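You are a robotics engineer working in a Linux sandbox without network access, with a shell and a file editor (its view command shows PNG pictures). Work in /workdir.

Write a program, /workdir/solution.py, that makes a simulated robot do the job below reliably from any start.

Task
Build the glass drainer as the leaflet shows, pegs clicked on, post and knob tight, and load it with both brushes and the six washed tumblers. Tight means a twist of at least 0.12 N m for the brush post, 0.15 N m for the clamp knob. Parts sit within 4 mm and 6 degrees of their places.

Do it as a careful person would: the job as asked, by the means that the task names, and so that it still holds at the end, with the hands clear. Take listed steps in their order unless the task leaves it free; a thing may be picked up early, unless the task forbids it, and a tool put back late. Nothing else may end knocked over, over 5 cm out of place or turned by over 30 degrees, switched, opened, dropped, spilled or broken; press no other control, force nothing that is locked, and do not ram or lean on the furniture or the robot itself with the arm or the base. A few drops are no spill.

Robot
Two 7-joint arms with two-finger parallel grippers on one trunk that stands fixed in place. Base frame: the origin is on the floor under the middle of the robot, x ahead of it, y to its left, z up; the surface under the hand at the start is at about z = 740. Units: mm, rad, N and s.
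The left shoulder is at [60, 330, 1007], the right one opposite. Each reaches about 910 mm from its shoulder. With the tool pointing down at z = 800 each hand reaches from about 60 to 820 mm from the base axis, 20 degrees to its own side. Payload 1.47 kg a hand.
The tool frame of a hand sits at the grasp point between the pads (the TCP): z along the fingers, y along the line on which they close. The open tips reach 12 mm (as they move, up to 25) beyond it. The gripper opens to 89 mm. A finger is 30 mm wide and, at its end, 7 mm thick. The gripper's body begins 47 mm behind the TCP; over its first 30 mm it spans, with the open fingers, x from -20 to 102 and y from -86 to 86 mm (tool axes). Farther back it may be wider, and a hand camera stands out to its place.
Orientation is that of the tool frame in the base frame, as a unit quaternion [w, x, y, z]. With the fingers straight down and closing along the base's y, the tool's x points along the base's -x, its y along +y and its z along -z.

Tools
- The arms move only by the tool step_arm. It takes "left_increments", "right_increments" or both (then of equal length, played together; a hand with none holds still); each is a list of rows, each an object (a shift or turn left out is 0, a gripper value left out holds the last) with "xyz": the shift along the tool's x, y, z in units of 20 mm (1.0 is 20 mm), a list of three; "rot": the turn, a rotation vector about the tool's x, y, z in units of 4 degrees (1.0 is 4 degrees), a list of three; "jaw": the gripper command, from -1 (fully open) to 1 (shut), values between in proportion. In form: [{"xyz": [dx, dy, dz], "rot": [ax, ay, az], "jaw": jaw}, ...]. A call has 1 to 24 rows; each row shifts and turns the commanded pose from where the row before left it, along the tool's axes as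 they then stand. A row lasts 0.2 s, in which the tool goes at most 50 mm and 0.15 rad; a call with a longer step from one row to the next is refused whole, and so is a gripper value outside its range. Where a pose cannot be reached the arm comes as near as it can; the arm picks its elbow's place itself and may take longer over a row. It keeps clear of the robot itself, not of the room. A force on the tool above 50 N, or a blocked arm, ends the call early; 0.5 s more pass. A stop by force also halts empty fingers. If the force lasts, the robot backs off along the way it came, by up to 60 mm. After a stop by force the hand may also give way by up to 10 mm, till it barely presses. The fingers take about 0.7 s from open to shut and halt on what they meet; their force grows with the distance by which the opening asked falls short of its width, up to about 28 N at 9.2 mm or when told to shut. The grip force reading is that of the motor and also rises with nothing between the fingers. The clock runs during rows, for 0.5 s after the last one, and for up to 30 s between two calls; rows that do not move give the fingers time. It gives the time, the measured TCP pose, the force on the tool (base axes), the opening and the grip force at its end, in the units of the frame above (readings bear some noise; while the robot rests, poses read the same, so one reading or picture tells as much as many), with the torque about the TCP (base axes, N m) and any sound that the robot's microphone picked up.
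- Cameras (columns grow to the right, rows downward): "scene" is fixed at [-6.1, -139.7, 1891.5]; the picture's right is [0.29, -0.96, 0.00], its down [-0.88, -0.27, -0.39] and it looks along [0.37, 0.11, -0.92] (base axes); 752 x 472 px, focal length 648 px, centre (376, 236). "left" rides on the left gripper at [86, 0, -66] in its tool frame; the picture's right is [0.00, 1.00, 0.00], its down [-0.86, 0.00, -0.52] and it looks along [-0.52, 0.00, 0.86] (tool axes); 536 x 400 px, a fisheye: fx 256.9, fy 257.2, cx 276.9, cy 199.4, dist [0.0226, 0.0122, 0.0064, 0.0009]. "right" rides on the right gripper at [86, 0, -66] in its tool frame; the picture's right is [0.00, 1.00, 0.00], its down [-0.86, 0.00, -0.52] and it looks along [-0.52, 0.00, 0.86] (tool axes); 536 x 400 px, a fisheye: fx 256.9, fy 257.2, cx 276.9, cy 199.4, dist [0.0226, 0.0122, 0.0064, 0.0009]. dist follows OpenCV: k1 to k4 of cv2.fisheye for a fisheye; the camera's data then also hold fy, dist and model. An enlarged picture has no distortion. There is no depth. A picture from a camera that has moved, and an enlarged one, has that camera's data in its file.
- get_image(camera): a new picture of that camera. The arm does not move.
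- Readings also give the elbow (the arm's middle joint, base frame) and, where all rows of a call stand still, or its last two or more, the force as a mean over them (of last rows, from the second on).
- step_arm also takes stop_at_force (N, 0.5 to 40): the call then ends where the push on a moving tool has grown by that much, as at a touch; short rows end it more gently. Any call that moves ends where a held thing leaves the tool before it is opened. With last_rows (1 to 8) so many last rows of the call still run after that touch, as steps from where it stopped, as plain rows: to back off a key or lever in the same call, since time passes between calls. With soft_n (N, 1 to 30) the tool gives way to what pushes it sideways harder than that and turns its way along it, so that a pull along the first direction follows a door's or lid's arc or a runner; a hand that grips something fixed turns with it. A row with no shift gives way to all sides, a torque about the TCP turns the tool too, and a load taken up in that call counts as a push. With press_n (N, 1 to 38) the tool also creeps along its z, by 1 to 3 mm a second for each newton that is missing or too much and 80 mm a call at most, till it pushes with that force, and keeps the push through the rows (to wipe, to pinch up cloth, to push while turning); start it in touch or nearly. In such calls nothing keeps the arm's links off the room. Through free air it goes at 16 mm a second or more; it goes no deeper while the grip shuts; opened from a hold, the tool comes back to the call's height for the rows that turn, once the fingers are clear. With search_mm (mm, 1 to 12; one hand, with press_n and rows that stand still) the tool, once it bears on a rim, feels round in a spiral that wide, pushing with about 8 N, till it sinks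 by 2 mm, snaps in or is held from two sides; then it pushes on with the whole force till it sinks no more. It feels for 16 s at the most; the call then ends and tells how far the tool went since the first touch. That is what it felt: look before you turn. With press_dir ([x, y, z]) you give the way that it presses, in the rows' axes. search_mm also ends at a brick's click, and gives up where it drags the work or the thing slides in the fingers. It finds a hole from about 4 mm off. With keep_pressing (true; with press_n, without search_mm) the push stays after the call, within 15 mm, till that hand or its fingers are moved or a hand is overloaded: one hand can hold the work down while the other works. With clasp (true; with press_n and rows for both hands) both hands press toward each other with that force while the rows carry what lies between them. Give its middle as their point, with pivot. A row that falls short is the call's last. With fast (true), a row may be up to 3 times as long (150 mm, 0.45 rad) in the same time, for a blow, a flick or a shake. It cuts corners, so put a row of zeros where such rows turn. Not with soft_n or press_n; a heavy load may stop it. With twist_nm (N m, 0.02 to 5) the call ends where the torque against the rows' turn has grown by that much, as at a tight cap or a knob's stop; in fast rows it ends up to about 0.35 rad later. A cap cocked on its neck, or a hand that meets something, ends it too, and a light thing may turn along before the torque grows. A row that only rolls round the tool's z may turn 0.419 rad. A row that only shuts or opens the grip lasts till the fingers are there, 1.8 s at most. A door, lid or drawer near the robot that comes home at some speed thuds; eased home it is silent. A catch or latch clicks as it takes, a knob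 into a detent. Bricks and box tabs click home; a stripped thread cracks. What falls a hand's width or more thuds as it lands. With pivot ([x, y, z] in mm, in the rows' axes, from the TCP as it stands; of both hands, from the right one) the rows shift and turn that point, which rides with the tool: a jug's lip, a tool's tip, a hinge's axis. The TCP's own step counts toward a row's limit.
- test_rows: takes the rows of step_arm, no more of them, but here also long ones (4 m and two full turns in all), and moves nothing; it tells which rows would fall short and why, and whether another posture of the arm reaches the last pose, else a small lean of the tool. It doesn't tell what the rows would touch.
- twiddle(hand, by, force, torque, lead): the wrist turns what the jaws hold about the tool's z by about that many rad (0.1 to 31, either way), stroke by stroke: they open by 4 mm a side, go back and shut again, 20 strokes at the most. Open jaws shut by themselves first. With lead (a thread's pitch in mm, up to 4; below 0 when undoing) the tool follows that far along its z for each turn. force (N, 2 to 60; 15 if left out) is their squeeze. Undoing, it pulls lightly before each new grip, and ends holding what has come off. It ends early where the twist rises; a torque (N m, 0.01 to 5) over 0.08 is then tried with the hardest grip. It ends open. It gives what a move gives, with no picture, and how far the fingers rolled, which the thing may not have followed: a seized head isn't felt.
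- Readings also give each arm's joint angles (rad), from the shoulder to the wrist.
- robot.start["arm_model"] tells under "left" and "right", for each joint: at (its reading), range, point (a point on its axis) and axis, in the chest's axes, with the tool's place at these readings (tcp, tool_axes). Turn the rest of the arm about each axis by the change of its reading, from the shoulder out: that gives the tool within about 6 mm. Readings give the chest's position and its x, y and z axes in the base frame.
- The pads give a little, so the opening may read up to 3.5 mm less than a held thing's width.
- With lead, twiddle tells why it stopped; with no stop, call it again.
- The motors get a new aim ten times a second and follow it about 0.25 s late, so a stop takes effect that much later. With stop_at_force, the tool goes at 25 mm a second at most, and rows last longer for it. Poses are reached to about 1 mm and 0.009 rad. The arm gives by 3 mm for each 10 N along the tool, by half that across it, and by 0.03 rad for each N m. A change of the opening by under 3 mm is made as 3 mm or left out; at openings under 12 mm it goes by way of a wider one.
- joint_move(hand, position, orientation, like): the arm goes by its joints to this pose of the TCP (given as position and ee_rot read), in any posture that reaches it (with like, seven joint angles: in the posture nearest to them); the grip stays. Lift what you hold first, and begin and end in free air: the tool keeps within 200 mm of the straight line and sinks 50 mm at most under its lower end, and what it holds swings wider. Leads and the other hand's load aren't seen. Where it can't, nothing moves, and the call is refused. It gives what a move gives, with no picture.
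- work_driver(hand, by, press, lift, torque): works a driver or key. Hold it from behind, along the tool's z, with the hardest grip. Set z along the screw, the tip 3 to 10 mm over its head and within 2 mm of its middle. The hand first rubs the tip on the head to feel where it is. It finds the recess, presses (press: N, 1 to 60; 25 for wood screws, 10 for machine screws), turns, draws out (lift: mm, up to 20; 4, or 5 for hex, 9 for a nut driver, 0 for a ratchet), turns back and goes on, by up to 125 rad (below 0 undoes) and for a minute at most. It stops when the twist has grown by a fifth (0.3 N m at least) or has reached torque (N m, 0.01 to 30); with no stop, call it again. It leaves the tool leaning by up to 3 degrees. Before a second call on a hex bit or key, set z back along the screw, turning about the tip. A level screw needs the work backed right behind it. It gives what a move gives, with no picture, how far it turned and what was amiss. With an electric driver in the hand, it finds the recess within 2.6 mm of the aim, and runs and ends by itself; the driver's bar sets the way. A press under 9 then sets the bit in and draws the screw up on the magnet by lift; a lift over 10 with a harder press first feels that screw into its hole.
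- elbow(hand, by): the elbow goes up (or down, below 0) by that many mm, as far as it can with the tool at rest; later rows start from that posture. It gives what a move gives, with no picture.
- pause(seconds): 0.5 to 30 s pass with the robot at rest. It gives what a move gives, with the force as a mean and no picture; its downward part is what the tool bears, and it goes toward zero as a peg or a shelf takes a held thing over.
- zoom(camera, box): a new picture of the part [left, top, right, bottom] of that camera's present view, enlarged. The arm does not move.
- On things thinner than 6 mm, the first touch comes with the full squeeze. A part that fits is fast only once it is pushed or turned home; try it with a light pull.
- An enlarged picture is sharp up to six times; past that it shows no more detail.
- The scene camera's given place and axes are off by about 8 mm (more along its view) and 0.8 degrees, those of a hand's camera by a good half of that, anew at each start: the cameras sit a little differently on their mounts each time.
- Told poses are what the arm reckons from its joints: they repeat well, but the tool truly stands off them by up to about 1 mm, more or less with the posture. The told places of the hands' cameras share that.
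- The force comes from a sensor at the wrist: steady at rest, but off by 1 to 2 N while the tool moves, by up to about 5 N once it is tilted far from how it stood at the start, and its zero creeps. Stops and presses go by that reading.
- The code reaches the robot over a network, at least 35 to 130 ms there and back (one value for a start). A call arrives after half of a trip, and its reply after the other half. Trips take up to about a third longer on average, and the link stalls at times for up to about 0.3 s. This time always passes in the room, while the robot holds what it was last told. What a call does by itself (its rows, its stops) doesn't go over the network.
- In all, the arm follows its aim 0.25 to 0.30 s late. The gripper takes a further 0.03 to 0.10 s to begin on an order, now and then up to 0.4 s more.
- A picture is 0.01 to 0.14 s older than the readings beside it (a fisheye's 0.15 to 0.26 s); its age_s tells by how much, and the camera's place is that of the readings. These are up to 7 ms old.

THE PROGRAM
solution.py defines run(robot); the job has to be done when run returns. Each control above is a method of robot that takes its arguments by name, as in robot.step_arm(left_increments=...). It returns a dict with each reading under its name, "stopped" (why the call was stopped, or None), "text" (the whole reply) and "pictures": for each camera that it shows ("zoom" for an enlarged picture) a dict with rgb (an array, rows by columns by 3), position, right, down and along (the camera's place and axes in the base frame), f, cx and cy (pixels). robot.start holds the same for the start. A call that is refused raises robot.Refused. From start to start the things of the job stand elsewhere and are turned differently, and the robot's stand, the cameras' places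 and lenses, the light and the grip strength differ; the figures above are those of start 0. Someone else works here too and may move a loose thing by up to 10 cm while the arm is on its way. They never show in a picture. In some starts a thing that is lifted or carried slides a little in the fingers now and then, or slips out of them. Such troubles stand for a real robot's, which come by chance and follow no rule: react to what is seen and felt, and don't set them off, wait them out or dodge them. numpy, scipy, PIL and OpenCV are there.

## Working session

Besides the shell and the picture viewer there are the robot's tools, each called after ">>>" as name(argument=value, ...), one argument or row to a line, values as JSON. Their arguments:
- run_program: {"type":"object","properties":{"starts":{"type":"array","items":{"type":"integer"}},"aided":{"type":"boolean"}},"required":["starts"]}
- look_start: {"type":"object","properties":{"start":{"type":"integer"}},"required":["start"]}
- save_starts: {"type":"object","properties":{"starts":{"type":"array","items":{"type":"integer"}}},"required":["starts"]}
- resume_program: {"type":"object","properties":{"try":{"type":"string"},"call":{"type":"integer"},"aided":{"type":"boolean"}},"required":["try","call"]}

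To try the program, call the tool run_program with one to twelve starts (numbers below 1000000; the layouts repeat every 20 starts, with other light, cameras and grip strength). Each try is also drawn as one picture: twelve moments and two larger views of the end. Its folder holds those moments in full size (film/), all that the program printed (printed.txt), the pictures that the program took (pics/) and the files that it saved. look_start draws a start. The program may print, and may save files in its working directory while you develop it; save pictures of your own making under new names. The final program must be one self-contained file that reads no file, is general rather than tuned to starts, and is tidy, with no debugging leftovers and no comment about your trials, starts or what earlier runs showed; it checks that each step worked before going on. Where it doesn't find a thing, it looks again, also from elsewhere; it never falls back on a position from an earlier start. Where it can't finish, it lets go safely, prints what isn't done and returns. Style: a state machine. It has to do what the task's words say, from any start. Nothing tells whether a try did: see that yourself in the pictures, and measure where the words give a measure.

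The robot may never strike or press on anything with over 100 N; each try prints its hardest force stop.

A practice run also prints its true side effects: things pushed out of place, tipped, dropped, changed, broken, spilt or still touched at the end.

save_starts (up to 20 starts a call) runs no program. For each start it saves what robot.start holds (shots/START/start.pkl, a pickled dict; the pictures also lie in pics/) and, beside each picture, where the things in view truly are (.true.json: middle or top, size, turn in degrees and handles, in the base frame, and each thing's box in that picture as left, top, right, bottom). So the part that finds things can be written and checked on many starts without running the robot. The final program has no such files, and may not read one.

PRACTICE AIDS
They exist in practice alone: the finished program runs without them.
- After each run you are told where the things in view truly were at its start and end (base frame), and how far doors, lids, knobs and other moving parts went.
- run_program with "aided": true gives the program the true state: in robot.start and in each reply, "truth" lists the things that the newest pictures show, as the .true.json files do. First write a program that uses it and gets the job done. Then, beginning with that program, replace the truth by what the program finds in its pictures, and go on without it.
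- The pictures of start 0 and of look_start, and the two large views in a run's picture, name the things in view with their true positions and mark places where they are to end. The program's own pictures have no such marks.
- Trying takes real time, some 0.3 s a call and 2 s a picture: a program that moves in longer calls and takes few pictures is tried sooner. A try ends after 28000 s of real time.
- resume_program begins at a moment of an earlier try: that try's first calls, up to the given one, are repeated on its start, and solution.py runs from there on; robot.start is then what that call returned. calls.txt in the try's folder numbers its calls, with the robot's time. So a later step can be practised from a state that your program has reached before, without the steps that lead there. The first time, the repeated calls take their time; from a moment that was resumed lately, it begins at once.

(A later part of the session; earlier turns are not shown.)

```bash
cd /workdir && cat src/a_geometry.py src/b_motion.py
```

```text
from functools import cached_property

import cv2
import numpy as np
from scipy import ndimage
from scipy.spatial.transform import Rotation

DEG = np.pi / 180
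X, Y, Z = np.eye(3)


# --------------------------------------------------------------------------- geometry

def unit(v):
    v = np.asarray(v, float)
    return v / np.maximum(np.linalg.norm(v, axis=-1, keepdims=True), 1e-12)


def norm(v):
    return float(np.linalg.norm(v))


def turn(vector):
    return cv2.Rodrigues(np.asarray(vector, float))[0]


def turn_vector(matrix):
    return Rotation.from_matrix(matrix).as_rotvec()


def swing(a, b):
    """The shortest rotation vector that takes direction a to direction b."""
    axis = np.cross(a, b)
    if norm(axis) < 1e-9 and a @ b < 0:
        return np.pi * unit(np.cross(a, X if abs(a[0]) < 0.9 else Y))
    return unit(axis) * np.arctan2(norm(axis), a @ b)


def heading(angle):
    return np.array([np.cos(angle), np.sin(angle), 0.0])


def bearing(v):
    return np.arctan2(v[1], v[0])


def wrap(angle):
    return (angle + np.pi) % (2 * np.pi) - np.pi


def flat(v):
    return np.array([v[0], v[1], 0.0])


def level(v, z):
    return np.array([v[0], v[1], z])


def downward(side, pitch=0.0):
    """Tool axes with the camera on the side of that bearing; pitch swings the fingers toward the camera's side."""
    return turn(Z * side) @ np.diag([1.0, -1.0, -1.0]) @ turn(Y * pitch)


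class Pose:
    def __init__(self, p=(0, 0, 0), R=np.eye(3)):
        self.p, self.R = np.array(p, float), np.array(R, float)

    def __matmul__(self, other):
        return Pose(self.p + self.R @ other.p, self.R @ other.R)

    def __call__(self, points):
        return np.asarray(points, float) @ self.R.T + self.p

    def inverse(self):
        return Pose(-self.R.T @ self.p, self.R.T)

    def shifted(self, v):
        return Pose(self.p + v, self.R)

    def at_height(self, z):
        return Pose(level(self.p, z), self.R)

    @property
    def axis(self):
        return self.R[:, 2]


# --------------------------------------------------------------------------- arms

ROW_MM, ROW_RAD, ROWS_PER_CALL = 46.0, 0.14, 24
FULL_OPENING = 89.0


class Setback(Exception):
    """A step did not work out; the state machine looks again and retries."""


class Chain:
    """Kinematics of one arm, used to foresee what it can reach."""

    def __init__(self, model, chest):
        self.zero = np.array(model["at"])
        self.points = chest(model["point"])
        self.axes = unit(model["axis"]) @ chest.R.T
        self.tool = chest @ Pose(model["tcp"], np.array(model["tool_axes"]).T)
        self.low, self.high = np.array(model["range"]).T
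        self.roll_sense = np.sign(self.axes[6] @ self.tool.axis)

    def forward(self, joints):
        R, t = np.eye(3), np.zeros(3)
        points, axes = np.empty((7, 3)), np.empty((7, 3))
        for i in range(7):
            points[i], axes[i] = R @ self.points[i] + t, R @ self.axes[i]
            R = R @ turn(self.axes[i] * (joints[i] - self.zero[i]))
            t = points[i] - R @ self.points[i]
        return Pose(t, R) @ self.tool, points, axes

    def solve(self, joints, goal, rounds=6):
        """Least joint motion toward the goal; returns the joints and how far short they stay (mm)."""
        for i in range(rounds + 1):
            pose, points, axes = self.forward(joints)
            error = np.r_[(goal.p - pose.p) / 300, turn_vector(goal.R @ pose.R.T)]
            if i == rounds or norm(error) < 1e-3:
                break
            J = np.vstack([np.cross(axes, pose.p - points).T / 300, axes.T])
            step = J.T @ np.linalg.solve(J @ J.T + 2e-4 * np.eye(6), error)
            joints = joints + step * min(1.0, 0.6 / np.abs(step).max())
        return joints, 300 * norm(error)

    def slack(self, joints):
        """How far (rad) the posture is from a joint's end and from the stretched arm."""
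        return min((joints - self.low).min(), (self.high - joints).min(), joints[3] - 0.45)

    def follow(self, joints, poses):
        """The joints at the end of a path and the least slack on it (below 0: not feasible)."""
        least, short = np.inf, 0.0
        for pose in poses:
            joints, short = self.solve(joints, pose)
            least = min(least, self.slack(joints) if short < 20 else -1.0)
        return joints, least if short < 2 else -1.0


def line(start, goal, winding=0, step=ROW_MM, turn_step=ROW_RAD, ease=True):
    """Poses along a straight move; winding adds whole turns about the tool's own axis."""
    tilt = swing(start.axis, goal.axis)
    rest = (turn(tilt) @ start.R).T @ goal.R
    roll = np.arctan2(rest[1, 0], rest[0, 0]) + 2 * np.pi * winding
    length = max(norm(goal.p - start.p) / step, np.hypot(norm(tilt), roll) / turn_step)
    weights = np.ones(max(1, int(np.ceil(length))))
    if ease and length > 0.5:
        weights = np.r_[0.4, np.ones(max(1, int(np.ceil(length - 1.1)))), 0.5, 0.2]
    return [Pose(start.p + t * (goal.p - start.p), turn(t * tilt) @ start.R @ turn(t * roll * Z))
            for t in np.cumsum(weights) / weights.sum()]


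def rows_along(start, poses):
    rows = []
    for pose in poses:
        step = start.inverse() @ pose
        rows.append({"xyz": (step.p / 20).tolist(), "rot": (turn_vector(step.R) / (4 * DEG)).tolist()})
        start = pose
    return rows


def jaw_for(opening):
    return float(np.clip(1 - 2 * opening / FULL_OPENING, -1, 1))


class Link:
    """The line to the robot; keeps the newest readings."""

    def __init__(self, robot):
        self.robot, self.readings, self.moved = robot, robot.start, True

    def call(self, name, **arguments):
        try:
            reply = getattr(self.robot, name)(**arguments)
        except self.robot.Refused as refusal:
            raise Setback(f"{name} was refused: {refusal}")
        if "left_position" in reply:
            self.readings, self.moved = reply, name != "pause"
        return reply

    def settle(self):
        if self.moved:
            self.call("pause", seconds=0.7)


class Arm:
    def __init__(self, link, name):
        start = link.robot.start
        self.link, self.name = link, name
        self.side = 1 if name == "left" else -1
        self.chain = Chain(start["arm_model"][name], Pose(start["chest position"], np.array(start["chest axes"]).T))
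        self.shoulder = self.chain.points[0]
        self.aim = self.pose

    def reading(self, key):
        return np.array(self.link.readings[f"{self.name}_{key}"], float)

    @property
    def pose(self):
        w, x, y, z = self.reading("ee_rot")
        return Pose(self.reading("position"), Rotation.from_quat([x, y, z, w]).as_matrix())

    @property
    def joints(self):
        return self.reading("joint angles")

    @property
    def opening(self):
        return float(self.reading("width"))

    def posture(self, pose):
        """Elbow-up joints for a pose and their slack."""
        out = flat(pose.p - 200 * pose.axis - self.shoulder)
        roll = wrap(bearing(pose.R[:, 1]) + np.pi / 2 - bearing(out))
        seed = np.array([-self.side * bearing(out), (norm(out) - 400) / 330, 0, 1.9, 0, 1.2, self.side * roll])
        joints, short = self.chain.solve(seed, pose, rounds=14)
        joints[6] = wrap(joints[6])
        return joints, self.chain.slack(joints) if short < 2 else -short

    def route(self, start, joints, goal, **pace):
        """The straight move to the goal, wound the way the wrist can go: poses, end joints and slack."""
        poses = line(start, goal, **pace)
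        end, slack = self.chain.follow(joints, poses)
        if abs(end[6]) > np.pi:
            poses = line(start, goal, -int(np.sign(end[6] * self.chain.roll_sense)), **pace)
            end, slack = self.chain.follow(joints, poses)
        return poses, end, slack

    def play(self, poses, opening=None, still=0, **options):
        return play_together(self.link, {self: poses}, {self: opening}, still, **options)

    def move(self, goal, opening=None, still=0, step=ROW_MM, **options):
        return self.play(self.route(self.aim, self.joints, goal, step=step)[0], opening, still, **options)

    def grip(self, opening):
        self.link.call("step_arm", **{self.name + "_increments": [{"jaw": jaw_for(opening)}]})
        return self.opening

    def unwind(self, pose):
        """Go by the joints to the elbow-up posture."""
        x, y, z, w = Rotation.from_matrix(pose.R).as_quat()
        self.link.call("joint_move", hand=self.name, position=pose.p.tolist(), orientation=[w, x, y, z],
                       like=self.posture(pose)[0].tolist())
        self.aim = pose if norm(self.pose.p - pose.p) < 2 else self.pose


def play_together(link, paths, openings=None, still=0, **options):
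    """Plays the arms' paths at once; ends at the first call that is stopped or falls short."""
    count = max(len(poses) for poses in paths.values()) + still
    paths = {arm: poses + [poses[-1] if poses else arm.aim] * (count - len(poses)) for arm, poses in paths.items()}
    for first in range(0, count, ROWS_PER_CALL):
        arguments = {}
        for arm, poses in paths.items():
            part = poses[first:first + ROWS_PER_CALL]
            rows = rows_along(arm.aim, part)
            if openings and openings.get(arm) is not None:
                rows[0]["jaw"] = jaw_for(openings[arm])
            arguments[arm.name + "_increments"] = rows
        reply = link.call("step_arm", **arguments, **options)
        ended = bool(reply["stopped"]) or "out of reach" in reply["text"]
        for arm, poses in paths.items():
            arm.aim = arm.pose if ended or "press_n" in options else poses[first:first + ROWS_PER_CALL][-1]
        if ended:
            break
    return reply
```

```bash
cd /workdir && cat src/c_vision.py src/d_parts.py
```

```text
# --------------------------------------------------------------------------- pictures and outline fitting

DARK = -np.ones(3) / 3
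BRIGHT = -DARK


def tip_reach(opening):
    """How far the finger tips stand beyond the TCP; they move on links of 55 mm."""
    return np.sqrt(55.0 ** 2 - (opening / 2 - 9) ** 2) - 29.9


def hand_boxes(opening):
    """The hand as boxes in the tool frame: ranges of x, y and z."""
    half, tip = opening / 2, tip_reach(opening)
    knuckle = 52 + 0.78 * half
    finger = [((-16, 16), (half, half + 7), (tip - 40, tip)),
              ((-8, 8), (half, half + 14), (tip - 40, tip - 9)),
              ((-15, 15), (half + 1, half + 20), (tip - 50, tip - 35)),
              ((-10, 10), (half + 8, knuckle), (tip - 72, tip - 47)),
              ((-10, 10), (40, knuckle), (-88, tip - 62))]
    body = [((-24, 24), (-50, 50), (-75, -46)), ((-36, 36), (-50, 50), (-150, -75)), ((-46, 46), (-46, 46), (-200, -150)),
            ((-58, -30), (-22, 22), (-114, -76)), ((30, 80), (-6, 6), (-126, -80)), ((70, 108), (-13, 13), (-98, -60))]
    return np.array(finger + [(x, (-y[1], -y[0]), z) for x, y, z in finger] + body, float)


def box_points(box, spacing):
    """Points over the faces of a box."""
    steps = [np.linspace(low, high, 2 + int((high - low) / spacing)) for low, high in box]
    points = np.stack(np.meshgrid(*steps), -1).reshape(-1, 3)
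    return points[np.any((points == box[:, 0]) | (points == box[:, 1]), axis=1)]


def ramp(values, start, end):
    return np.clip((values - start) / (end - start), 0, 1).astype(np.float32)


def shades(rgb):
    """Warmth, greenness and lightness, all as logarithms so that the exposure drops out."""
    red, green, blue = np.moveaxis(np.log(rgb + 6), -1, 0)
    return red - blue, green - (red + blue) / 2, (red + green + blue) / 3


def camera_pose(data):
    u, _, v = np.linalg.svd(np.array([data["right"], data["down"], data["along"]], float).T)
    return Pose(data["position"], u @ v)


class Eye:
    """A hand camera: where it is told to sit on the hand, and where it has been found to sit."""

    def __init__(self, data, tool):
        self.told = self.mount = tool.inverse() @ camera_pose(data)
        self.table = None

    def learn_table(self, picture):
        """The table is the bluest large area; its colour gives this camera's cast."""
        warm, green, _ = shades(picture.rgb[picture.rgb.mean(2) > 45])
        middle = np.percentile(warm, 10)
        for _ in range(3):
            near = np.abs(warm - middle) < 0.08
            middle = np.median(warm[near])
        self.table = middle, np.median(green[near])

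    def corrected(self, x):
        return Pose(self.told.p + x[:3], self.told.R @ turn(x[3:6] * DEG))


class Picture:
    def __init__(self, data, eye, position, opening):
        self.rgb = cv2.GaussianBlur(np.asarray(data["rgb"], np.float32), (0, 0), 0.9)
        self.size = np.array(self.rgb.shape[1::-1])
        self.focal = np.array([data["f"], data.get("fy", data["f"])])
        self.centre = np.array([data["cx"], data["cy"]]) - 0.5
        self.bend = np.r_[1, data["dist"]][::-1] if data.get("model") == "fisheye" else None
        self.eye, self.opening = eye, opening
        self.tool = Pose(position, camera_pose(data).R @ eye.told.R.T)

    @property
    def camera(self):
        return self.tool @ self.eye.mount

    def project(self, q):
        """Pixels of points in the camera's frame."""
        if self.bend is None:
            return self.centre + self.focal * q[..., :2] / np.maximum(q[..., 2:], 1e-3)
        angle = np.arctan2(np.linalg.norm(q[..., :2], axis=-1, keepdims=True), q[..., 2:])
        return self.centre + self.focal * unit(q[..., :2]) * angle * np.polyval(self.bend, angle ** 2)

    def pixels(self, points):
        return self.project(self.camera.inverse()(points))

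    def rays(self, pixels):
        q = (np.asarray(pixels, float) - self.centre) / self.focal
        if self.bend is not None:
            angle = bent = np.linalg.norm(q, axis=-1, keepdims=True)
            for _ in range(6):
                angle = bent / np.polyval(self.bend, angle ** 2)
            q = unit(q) * np.tan(np.minimum(angle, 1.55))
        return unit(np.concatenate([q, np.ones_like(q[..., :1])], -1)) @ self.camera.R.T

    def ground(self, pixels, z):
        """Where the pixels' rays meet the level z."""
        rays, eye = self.rays(pixels), self.camera.p
        return eye + rays * (z - eye[2]) / np.minimum(rays[..., 2:], -1e-3)

    def inside(self, pixels, border=0.0):
        return np.all((pixels >= border) & (pixels <= self.size - 1 - border), axis=-1)

    @cached_property
    def hidden(self):
        """Where the own hand or the lens's border hides the scene."""
        mask = np.zeros(self.rgb.shape[:2], np.uint8)
        for box in hand_boxes(self.opening)[:11]:
            pixels = self.project(self.eye.mount.inverse()(box_points(box, 12)))
            cv2.fillConvexPoly(mask, cv2.convexHull(np.clip(pixels, -3000, 3000).astype(np.int32)), 1)
        if self.bend is not None:
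            rows, columns = np.indices(mask.shape)
            mask |= np.hypot(columns - self.centre[0], rows - self.centre[1]) > 268
        return cv2.dilate(mask, np.ones((7, 7), np.uint8)).astype(np.float32)

    def hide(self, points):
        """Leaves out what lies within the outline of these points."""
        points = self.camera.inverse()(points.reshape(-1, 3))
        pixels = self.project(points[points[:, 2] > 0])
        if len(pixels):
            cv2.fillConvexPoly(self.hidden, cv2.convexHull(np.clip(pixels, -3000, 3000).astype(np.int32)), 1)

    @cached_property
    def colours(self):
        """For each kind of surface, how much each pixel looks like it."""
        warm, green, light = shades(self.rgb)
        warm, green = warm - self.eye.table[0], green - self.eye.table[1]
        table = ramp(warm, 0.1, 0.05) * (1 - self.hidden)
        usual = (table * light).sum() / table.sum() if table.sum() > 500 else np.log(85.0)
        nearby = [cv2.blur(image, (91, 91)) for image in (table * (light - usual), table)]
        light = light - usual - nearby[0] / (nearby[1] + 0.02)
        thing, grey = ramp(warm, 0.06, 0.16), ramp(warm, 0.8, 0.6) * ramp(green, 0.2, 0.1)
        return {"table": table,
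                "any": thing,
                "black": thing * grey * ramp(light, -0.1, -0.3),
                "white": ramp(warm, 0.2, 0.3) * grey * ramp(light, 0.2, 0.35),
                "orange": ramp(warm, 0.8, 1.1) * ramp(green, -0.35, -0.22),
                "wood": ramp(warm, 0.6, 0.8) * ramp(green, -0.35, -0.22),
                "red": ramp(warm, 0.6, 0.9) * ramp(green, -0.22, -0.35),
                "green": thing * ramp(green, 0.1, 0.25),
                "clear": ramp(warm, 0.04, 0.1) * grey * ramp(light, -0.35, -0.2) * ramp(light, 0.55, 0.4)}

    def edges(self, pixels, normals, reach, tint):
        """Along each normal: offset and strength of the best step from a tinted inside to the outside."""
        steps = np.arange(-reach - 1, reach + 1.01, 0.5)
        colours = sample(self.rgb, pixels[:, None] + normals[:, None] * steps[:, None])
        change, steps = colours[:, :-2] - colours[:, 2:], steps[1:-1]
        strength = edge_strength(change, tint)
        peak = np.zeros_like(strength, bool)
        peak[:, 1:-1] = (strength[:, 1:-1] >= strength[:, :-2]) & (strength[:, 1:-1] > strength[:, 2:])
        best = np.argmax((peak * strength * np.exp(-0.5 * (steps / reach) ** 2))[:, 1:-1], axis=1) + 1
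        rows = np.arange(len(best))
        before, at, after = (strength[rows, best + i] for i in (-1, 0, 1))
        offsets = steps[best] + 0.25 * np.clip((before - after) / np.minimum(before - 2 * at + after, -1e-6), -1, 1)
        return offsets, at * peak[rows, best]


def edge_strength(change, tint):
    return np.linalg.norm(change, axis=-1) / 2 if tint is None else np.maximum(change @ tint, 0)


def sample(image, pixels):
    grid = np.clip(pixels, -5, 5000).astype(np.float32).reshape(len(pixels), -1, 2)
    values = cv2.remap(image, grid, None, cv2.INTER_LINEAR, borderMode=cv2.BORDER_REPLICATE)
    return values.reshape(pixels.shape[:-1] + image.shape[2:])


def segments(*parts):
    """Points and tangents on straight edges, each given as start, end and number of points."""
    points = [np.add(a, np.outer((np.arange(n) + 0.5) / n, np.subtract(b, a))) for a, b, n in parts]
    tangents = [np.tile(unit(np.subtract(b, a)), (n, 1)) for a, b, n in parts]
    return np.vstack(points), np.vstack(tangents)


def rectangle(length, width, z, spacing):
    corners = np.array([[1, 1, 0], [-1, 1, 0], [-1, -1, 0], [1, -1, 0]]) * [length / 2, width / 2, 0] + z * Z
    sides = zip(corners, np.roll(corners, -1, axis=0))
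    return segments(*[(a + 2 * unit(b - a), b - 2 * unit(b - a), int(norm(b - a) / spacing)) for a, b in sides])


def circle(centre, radius, count=36):
    """Anticlockwise seen from above; a radius below 0 gives the edge of a hole."""
    spokes = np.array([heading(2 * np.pi * (i + 0.5) / count) for i in range(count)])
    return centre + abs(radius) * spokes, np.sign(radius) * np.cross(Z, spokes)


def joined(*outlines):
    return tuple(np.concatenate(part) for part in zip(*outlines))


def finger_outline(opening):
    points, tangents = segments(((7.4, 13.9, -25), (7.4, 13.9, -11), 5), ((15.6, 6.9, -10), (15.6, 6.9, -4), 4),
                                ((13.6, 6.2, 0), (13.6, 2.8, 0), 5), ((10, 0, -1), (-10, 0, -1), 8),
                                ((-15, 0, -6), (-15, 0, -32), 10))
    points = points + [0, opening / 2, tip_reach(opening)]
    return joined((points, tangents), (points * [1, -1, 1], tangents * [-1, 1, -1]))


class Sight:
    """One thing in one picture.

    place(x) gives the thing's pose in the camera's frame for the unknowns x; outline(eye) gives the points and
    tangents of its edges as seen from eye, in its own frame, with the thing on the left of each tangent.
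    """

    def __init__(self, picture, place, outline, tint, hidden=None):
        self.picture, self.place, self.outline, self.tint, self.hidden = picture, place, outline, tint, hidden

    def trace(self, x, border):
        """The outline's points that are in view, with their pixels and outward normals."""
        pose = self.place(x)
        points, tangents = self.outline(pose.inverse().p)
        pixels = self.picture.project(pose(points))
        along = unit(self.picture.project(pose(points + 0.01 * tangents)) - pixels)
        seen = self.picture.inside(pixels, border) & (pose(points)[:, 2] > 10)
        if self.hidden is not None and len(pixels):
            seen &= sample(self.hidden, pixels) < 0.01
        return points[seen], pixels[seen], np.c_[-along[:, 1], along[:, 0]][seen]

    def contrast(self, x, shifts):
        """How much edge lies under the outline when the thing is shifted (camera's axes)."""
        points, _, normals = self.trace(x, 4)
        pixels = self.picture.project(self.place(x)(points) + shifts[:, None])
        change = sample(self.picture.rgb, pixels - normals) - sample(self.picture.rgb, pixels + normals)
        return np.minimum(edge_strength(change, self.tint), 10).sum(1)

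    def match(self, x, reach):
        """Looks for the edges near x; returns their weights and a function for the misses (px) at any x."""
        points, pixels, normals = self.trace(x, reach + 2)
        if not len(points):
            return np.zeros(0), lambda x: np.zeros(0)
        offsets, strength = self.picture.edges(pixels, normals, reach, self.tint)
        found = (pixels * normals).sum(1) + offsets
        weights = np.clip((strength - 1) / 3, 0, 1)
        return weights, lambda x: (self.picture.project(self.place(x)(points)) * normals).sum(1) - found

    def support(self, x, within=1.2):
        """The share of the outline that lies on an edge."""
        weights, misses = self.match(x, 2 * within)
        return float(np.mean((weights > 0.25) & (np.abs(misses(x)) < within))) if len(weights) > 5 else 0.0


def fit(x, sights, reaches, spread, expected=None):
    """Moves the unknowns x until the outlines lie on edges; spread tells how far each may be from expected."""
    x = np.array(x, float)
    expected = x.copy() if expected is None else np.asarray(expected, float)
    stiffness = (1.5 / np.asarray(spread, float)) ** 2 * np.ones(len(x))
    for reach in reaches:
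        weights, functions = zip(*[sight.match(x, reach) for sight in sights])
        weights = np.concatenate(weights)
        misses = [np.concatenate([function(x + step) for function in functions])
                  for step in np.vstack([np.zeros(len(x)), 1e-3 * np.eye(len(x))])]
        J, step = (np.array(misses[1:]) - misses[0]).T / 1e-3, np.zeros(len(x))
        for scale in np.geomspace(reach, max(0.5, reach / 6), 8):
            weighted = J.T * weights / (1 + ((misses[0] + J @ step) / scale) ** 2)
            step = -np.linalg.solve(weighted @ J + np.diag(stiffness), weighted @ misses[0] + stiffness * (x - expected))
        x += step
    return x


# --------------------------------------------------------------------------- shapes and parts

FLOOR = 10.8
STUDS = np.array([[-123.8 + 81.4 * i, side * 43.0, FLOOR] for side in (1, -1) for i in range(3)])
RINGS = np.array([[124.7, side * 54.3, FLOOR] for side in (1, -1)])
THREAD = np.array([124.7, 0, FLOOR])


class Solid:
    """A solid of revolution about z, given by (radius, height) from the bottom up."""

    MARGIN = 80

    def __init__(self, *profile):
        self.profile = np.array(profile, float)
        self.radii, self.heights = self.profile.T + [[0], [1e-6]] * np.arange(len(profile))
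        self.reach = np.hypot(self.radii.max(), np.abs(self.heights).max())
        self.length = self.heights[-1]

    def radius(self, height):
        return np.interp(height, self.heights, self.radii, left=0, right=0)

    @cached_property
    def distances(self):
        """Signed distances over radius and height, every half millimetre."""
        radius, height = np.meshgrid(np.arange(0, self.radii.max() + self.MARGIN, 0.5),
                                     np.arange(-self.MARGIN, self.length + self.MARGIN, 0.5), indexing="ij")
        inside = radius < self.radius(height)
        return (ndimage.distance_transform_edt(~inside) - ndimage.distance_transform_edt(inside)) / 2

    def distance(self, points):
        cells = np.hypot(points[..., 0], points[..., 1]), points[..., 2] + self.MARGIN
        return self.distances[tuple(np.clip(2 * cell + 0.5, 0, size - 1).astype(int)
                                    for cell, size in zip(cells, self.distances.shape))]

    @cached_property
    def skin(self):
        heights = np.unique(np.r_[self.heights, np.arange(self.heights[0], self.length, 12.0)])
        return np.vstack([circle(height * Z, self.radius(height), 12)[0] for height in heights])

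    def outline(self, eye):
        """The rims and flanks that graze the sight lines from the eye."""
        parts = []
        for radius, height in self.profile:
            points, tangents = circle(height * Z, radius, int(np.clip(2 * radius, 12, 40)))
            parts.append((points, tangents * np.sign(eye[2] - height)))
        out, away = unit(flat(eye)), max(norm(flat(eye)), 1e-6)
        for (r0, h0), (r1, h1) in zip(self.profile, self.profile[1:]):
            cosine = (r0 + (r1 - r0) * (eye[2] - h0) / (h1 - h0)) / away if h1 - h0 > 3 else 1
            for sense in (1, -1) if abs(cosine) < 1 else ():
                spoke = cosine * out + sense * np.sqrt(1 - cosine ** 2) * np.cross(Z, out)
                ends = [r0 * spoke + h0 * Z, r1 * spoke + h1 * Z][::sense]
                parts.append(segments((*ends, 1 + int((h1 - h0) / 4))))
        points, tangents = joined(*parts)
        probes = points[:, None] + unit(points - eye)[:, None] * np.sinh(np.linspace(-5, 5, 90))[:, None] * 1.5
        buried = np.hypot(probes[..., 0], probes[..., 1]) < self.radius(probes[..., 2]) - 0.05
        return points[~buried.any(1)], tangents[~buried.any(1)]

    def lying(self, first, second):
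        """How it rests on a level top when these two points of its profile bear."""
        (r0, h0), (r1, h1) = self.profile[[first, second]]
        dip = np.arctan2(r0 - r1, h1 - h0)
        return Pose((r0 * np.cos(dip) + h0 * np.sin(dip)) * Z, turn((np.pi / 2 + dip) * Y))


class Slab:
    """A box with its length along x; holes are given by x and radius."""

    def __init__(self, length, width, bottom, top, holes=()):
        self.middle = (bottom + top) / 2 * Z
        self.half = np.array([length, width, top - bottom]) / 2
        self.reach, self.length, self.holes = norm(self.middle + self.half), top, holes

    def distance(self, points):
        return box_distance(points, self.middle, self.half)

    @cached_property
    def skin(self):
        return box_points(np.c_[self.middle - self.half, self.middle + self.half], 12)

    def outline(self, eye):
        """Seen from above: of each side the top edge, or the bottom edge where that side faces the eye."""
        points, tangents = rectangle(*2 * self.half[:2], self.length, 6)
        facing = ((eye - points) * np.cross(tangents, Z)).sum(1) > 0
        points[facing] -= 2 * self.half[2] * Z
        parts = [(points, tangents)]
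        for x, radius in self.holes:
            centre = x * X + self.length * Z
            points, tangents = circle(centre, -radius, 24)
            near = (points - centre) @ unit(flat(eye - centre)) > 0.3 * radius
            parts.append((points[near], tangents[near]))
        return joined(*parts)


def box_distance(points, middle, half):
    beyond = np.abs(points - middle) - half
    return np.linalg.norm(np.maximum(beyond, 0), axis=-1) + np.minimum(beyond.max(-1), 0)


class TrayShape(Slab):
    """Its x points to the brush end."""

    def distance(self, points):
        outer = super().distance(points)
        hollow = box_distance(points, (FLOOR + 50) * Z, [self.half[0] - 8, self.half[1] - 8, 50])
        return np.maximum(outer, -hollow)

    def outline(self, eye):
        points, tangents = rectangle(*2 * self.half[:2], self.length, 9)
        far = ((eye - points) * np.cross(tangents, Z)).sum(1) < 0
        return points[far], tangents[far]


class Tent:
    """The leaflet: its bottom edge runs along x, and it leans back toward y."""

    FRONT, RIDGE, BACK = np.array([[0, -97.5, 0], [0, 47.5, 260], [0, 97.5, 0]])
    HALF = 210 * X
    reach, length = 370.0, 260.0
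    skin = np.linspace(np.linspace(FRONT - HALF, FRONT + HALF, 12), np.linspace(RIDGE - HALF, RIDGE + HALF, 12), 8)

    def distance(self, points):
        front = (points - self.RIDGE) @ unit(np.cross(X, self.RIDGE - self.FRONT))
        back = (points - self.RIDGE) @ unit(np.cross(self.RIDGE - self.BACK, X))
        return np.max([front, back, np.abs(points[..., 0]) - self.HALF[0], points[..., 2] - self.length], axis=0)

    def outline(self, eye):
        left, right, rise = self.FRONT - self.HALF, self.FRONT + self.HALF, (self.RIDGE - self.FRONT) / 2
        return segments((left + rise, left, 10), (left, right, 30), (right, right + rise, 10))


class Kind:
    """A kind of thing: its shape, the colour to look for and at which heights, and the ways it can rest."""

    def __init__(self, name, shape, colour, tint, count=1, lying=None, painted=None, rests=()):
        self.name, self.shape, self.colour, self.tint, self.count = name, shape, colour, tint, count
        self.painted = painted or shape
        self.rests = [Pose()] + list(rests) + ([shape.lying(*lying)] if lying else [])


TUMBLER = Solid((29.4, 0), (23.6, 80.5), (22, 82))
HANDLE = ((4.4, 66), (10.7, 75), (10.7, 84), (15.4, 84), (15.4, 86.7), (8.7, 86.7), (8.7, 120), (7, 121.2))

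TRAY = Kind("tray", TrayShape(339.6, 183.7, 0, 18), "white", BRIGHT)
LEAFLET = Kind("leaflet", Tent(), "any", BRIGHT, painted=Slab(420, 195, -2, 2))
BLOCK = Kind("block", Slab(175.5, 52, 0, 40), "wood", None)
PLATE = Kind("plate", Slab(147.5, 37.5, 0, 6.5, ((-54, 12), (54, 12))), "black", DARK, rests=[Pose(13.3 * Z)])
PEG = Kind("peg", Solid((20.9, 0), (20.9, 3), (6.8, 14), (6.8, 54), (4.8, 57)), "black", DARK, 6, (1, 3))
CUP = Kind("cup", Solid((20.9, 0), (20.9, 22)), "orange", None, 2)
POST = Kind("post", Solid((13.8, 0), (13.8, 3), (10, 11), (10, 104.7), (3.9, 104.7), (3.9, 123.8)), "clear", None)
KNOB = Kind("knob", Solid((15, 0), (15.8, 1), (15.8, 16.2), (12.9, 18.6)), "black", DARK)
BRUSH = Kind("brush", Solid((10.4, 0), (10.4, 44.7), (2, 44.7), (2, 66), *HANDLE), "red", None, 2, painted=Solid(*HANDLE))
GREEN = Kind("green tumbler", TUMBLER, "green", None, 3)
CLEAR = Kind("clear tumbler", TUMBLER, "clear", None, 3)
```

```bash
cd /workdir && cat src/e_finding.py src/f_calibration.py src/g_scene.py
```

```text
# --------------------------------------------------------------------------- finding things

class Thing:
    def __init__(self, kind, pose, score=0.0, support=0.0):
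        self.kind, self.pose, self.score, self.support = kind, pose, score, support

    @property
    def middle(self):
        return self.pose(self.kind.shape.length / 2 * Z)

    @property
    def upright(self):
        return self.pose.axis[2] > 0.9

    def distance(self, points):
        return self.kind.shape.distance((points - self.pose.p) @ self.pose.R)


def nudged(pose, x):
    return Pose(pose.p + x[:3], turn(x[3:6] * DEG) @ pose.R)


ON_TOP = (20, 20, 0.01, 0.01, 0.01, 15)


def fit_pose(kind, pose, pictures, error=8.0, freedom=ON_TOP):
    """Lays the outline on the pictures' edges from a pose that is off by up to error (mm); gives pose and support."""
    sights, scales = [], []
    for picture in pictures:
        sight = Sight(picture, lambda x, frame=picture.camera.inverse(): frame @ nudged(pose, x),
                      kind.shape.outline, kind.tint, picture.hidden)
        points = sight.trace(np.zeros(6), 4)[0]
        if len(points) > 10:
            sights.append(sight)
            scales.append(picture.focal[0] / np.linalg.norm(pose(points) - picture.camera.p, axis=1).min())
    if not sights:
        return pose, 0.0
    span = np.linspace(-error, error, 2 * min(12, int(error * max(scales) / 1.3) + 1) + 1)
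    shifts = np.stack(np.meshgrid(span, span, [0]), -1).reshape(-1, 3)
    contrast = sum(scale ** 2 * sight.contrast(np.zeros(6), shifts @ sight.picture.camera.R)
                   for sight, scale in zip(sights, scales))
    x = fit(np.r_[shifts[contrast.argmax()], 0, 0, 0], sights, np.geomspace(max(3.0, 3 * max(scales)), 2.0, 4), freedom)
    supports = [sight.support(x, max(1.2, 0.8 * scale)) for sight, scale in zip(sights, scales)]
    return nudged(pose, x), float(np.average(supports, weights=np.square(scales)))


class Chart:
    """A grid over the table on which the pictures vote for colours, level by level."""

    def __init__(self, pictures, table, low, high, step):
        self.pictures, self.step, self.allowed = pictures, step, True
        self.cells = np.stack(np.meshgrid(np.arange(low[0], high[0], step), np.arange(low[1], high[1], step), [table],
                                          indexing="ij"), -1)[:, :, 0]
        self.views, self.tallies = {}, {}

    def view(self, height):
        if height not in self.views:
            self.views[height] = []
            for picture in self.pictures:
                rays = self.cells + height * Z - picture.camera.p
                pixels = picture.project(rays @ picture.camera.R).astype(np.float32)
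                nearness = 400 * rays[..., 2] / (rays ** 2).sum(-1)
                weight = picture.inside(pixels) * (1 - sample(picture.hidden, pixels)) * nearness ** 2
                self.views[height].append((picture, pixels, weight.astype(np.float32)))
        return self.views[height]

    def votes(self, colour, height):
        if (colour, height) not in self.tallies:
            view = self.view(height)
            total = sum(weight * sample(picture.colours[colour], pixels) for picture, pixels, weight in view)
            self.tallies[colour, height] = total / (sum(weight for _, _, weight in view) + 0.01)
        return self.tallies[colour, height] * self.allowed

    def stencils(self, kind, rest, skin):
        """For some levels: weights that count the colour inside the thing, and against it in a band around it."""
        low, high = skin[:, 2].min(), skin[:, 2].max()
        shares = (0.12, 0.37, 0.63, 0.88) if isinstance(kind.shape, Solid) else (0.3, 0.9)
        heights = sorted({5 * int((low + share * (high - low)) / 5 + 0.5) for share in shares})
        count = int((np.hypot(*skin.T[:2]).max() + 14) / self.step)
        span = self.step * np.arange(-count, count + 1)
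        points = np.stack(np.meshgrid(span, span, heights, indexing="ij"), -1)
        distance = kind.painted.distance((points - rest.p) @ rest.R)
        inside, band = ramp(distance, 1, -2), ramp(distance, 2, 5) * ramp(distance, 13, 9)
        return dict(zip(heights, np.moveaxis(inside / inside.sum() - 0.7 * band / band.sum(), -1, 0)))

    def candidates(self, kind, rest, count):
        """The best places for a thing that rests in this way."""
        skin = rest(kind.painted.skin)
        stencils = self.stencils(kind, rest, skin)
        whole = np.pi if isinstance(kind.painted, Slab) else 2 * np.pi * (rest.axis[2] < 0.99)
        yaws = np.linspace(0, whole, 1 + int(whole * np.hypot(*skin.T[:2]).max() / 12), endpoint=False)
        scores = np.zeros((len(yaws),) + self.cells.shape[:2], np.float32)
        for height, stencil in stencils.items():
            for score, yaw in zip(scores, yaws):
                turned = cv2.getRotationMatrix2D((len(stencil) // 2,) * 2, yaw / DEG, 1)
                score += cv2.filter2D(self.votes(kind.colour, height), -1, cv2.warpAffine(stencil, turned, stencil.shape),
                                      borderType=cv2.BORDER_CONSTANT)
        best = scores.max(0)
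        peaks = np.argwhere((best == ndimage.maximum_filter(best, int(28 / self.step) | 1)) & (best > 0.15))
        return [Thing(kind, Pose(self.cells[i, j], turn(yaws[scores[:, i, j].argmax()] * Z)) @ rest, best[i, j])
                for i, j in sorted(peaks, key=lambda cell: -best[tuple(cell)])[:count]]

    def table_top(self):
        """The cells within the outline of the table."""
        labels, _ = ndimage.label(ndimage.binary_opening(self.votes("table", 0) > 0.6, iterations=2))
        cells = np.argwhere((labels > 0) & (np.bincount(labels.ravel())[labels] > (80 / self.step) ** 2))
        return cv2.fillConvexPoly(np.zeros(labels.shape, np.uint8), cv2.convexHull(cells[:, ::-1]), 1) > 0


# --------------------------------------------------------------------------- calibration

def finger_sight(picture, mount):
    outline = finger_outline(picture.opening)
    return Sight(picture, lambda x: mount(x).inverse(), lambda eye: outline, DARK)


def rough_mount(pictures):
    """The camera's shift on the hand that puts the fingers' outline on the most edges."""
    span = np.arange(-16, 16.1, 1.0)
    shifts = np.stack(np.meshgrid(span, span, 1.25 * span[::2], indexing="ij"), -1).reshape(-1, 3)
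    score = np.zeros(len(shifts))
    for picture in pictures:
        told = picture.eye.told
        points, _, normals = finger_sight(picture, lambda x: told).trace(None, 0)
        pixels = picture.project(told.inverse()(points) - shifts[:, None])
        shade = np.log(picture.rgb.mean(2) + 5)
        contrast = sample(shade, pixels + 3 * normals) - sample(shade, pixels - 3 * normals)
        score += np.clip(contrast, -0.6, 0.6).sum(1)
    return told.R @ shifts[np.argmax(score)]


def calibrate(pictures, tray):
    """Finds how one camera sits from its pictures of the fingers and the tray; returns the tray's pose and the fit."""
    eye = pictures[0].eye

    def tray_at(x):
        return Pose(tray.p + x[6:9], turn(x[9] * DEG * Z) @ tray.R)

    fingers = [finger_sight(picture, eye.corrected) for picture in pictures]
    rims = [Sight(picture, lambda x, tool=picture.tool: (tool @ eye.corrected(x)).inverse() @ tray_at(x),
                  TRAY.shape.outline, BRIGHT) for picture in pictures]
    spread = [8, 8, 8, 0.7, 0.7, 0.7, 30, 30, 30, 10]
    x = fit(np.r_[rough_mount(pictures), np.zeros(7)], fingers, (5, 3), [8, 8, 8] + [0.02] * 7)
    x = fit(x, rims, (24, 16, 10), [0.01] * 3 + [0.3] * 3 + spread[6:])
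    x = fit(x, fingers + rims, (8, 5, 3, 2.5), spread, np.zeros(10))
    eye.mount = eye.corrected(x)
    return tray_at(x), min(np.mean([sight.support(x) for sight in sights]) for sights in (fingers, rims))


# --------------------------------------------------------------------------- what stands on the table

TABLE_LOW, TABLE_HIGH = (130, -700), (1060, 700)
PARTS = PEG, CUP, PLATE, KNOB, BRUSH, GREEN, CLEAR


def half_turned(pose):
    return pose @ Pose(R=turn(np.pi * Z))


def ring_support(tray, pictures):
    outline = joined(*[circle(level(ring, 14), radius) for ring in RINGS for radius in (25.7, 22.7)])
    return sum(Sight(picture, lambda x: picture.camera.inverse() @ tray, lambda eye: outline, None,
                     picture.hidden).support(None) for picture in pictures)


def stands_on(thing, other):
    return other.distance(level(thing.middle, other.pose.p[2]) + np.outer(np.arange(-20, 130, 4), Z)).min() < 3


def sift(chart, wanted, known):
    """The best candidates that do not stand in one another; wanted gives the number for each kind."""
    candidates = [thing for kind, count in wanted.items() if count for rest in kind.rests
                  for thing in chart.candidates(kind, rest, count + 3) if thing.score > 0.25]
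    for thing in candidates:
        thing.pose, thing.support = fit_pose(thing.kind, thing.pose, chart.pictures)
    found = []
    for thing in sorted(candidates, key=lambda thing: -thing.score * thing.support):
        if (thing.support > 0.3 and sum(other.kind is thing.kind for other in found) < wanted[thing.kind]
                and not any(stands_on(thing, other) or stands_on(other, thing) for other in known + found)):
            found.append(thing)
    return found
```

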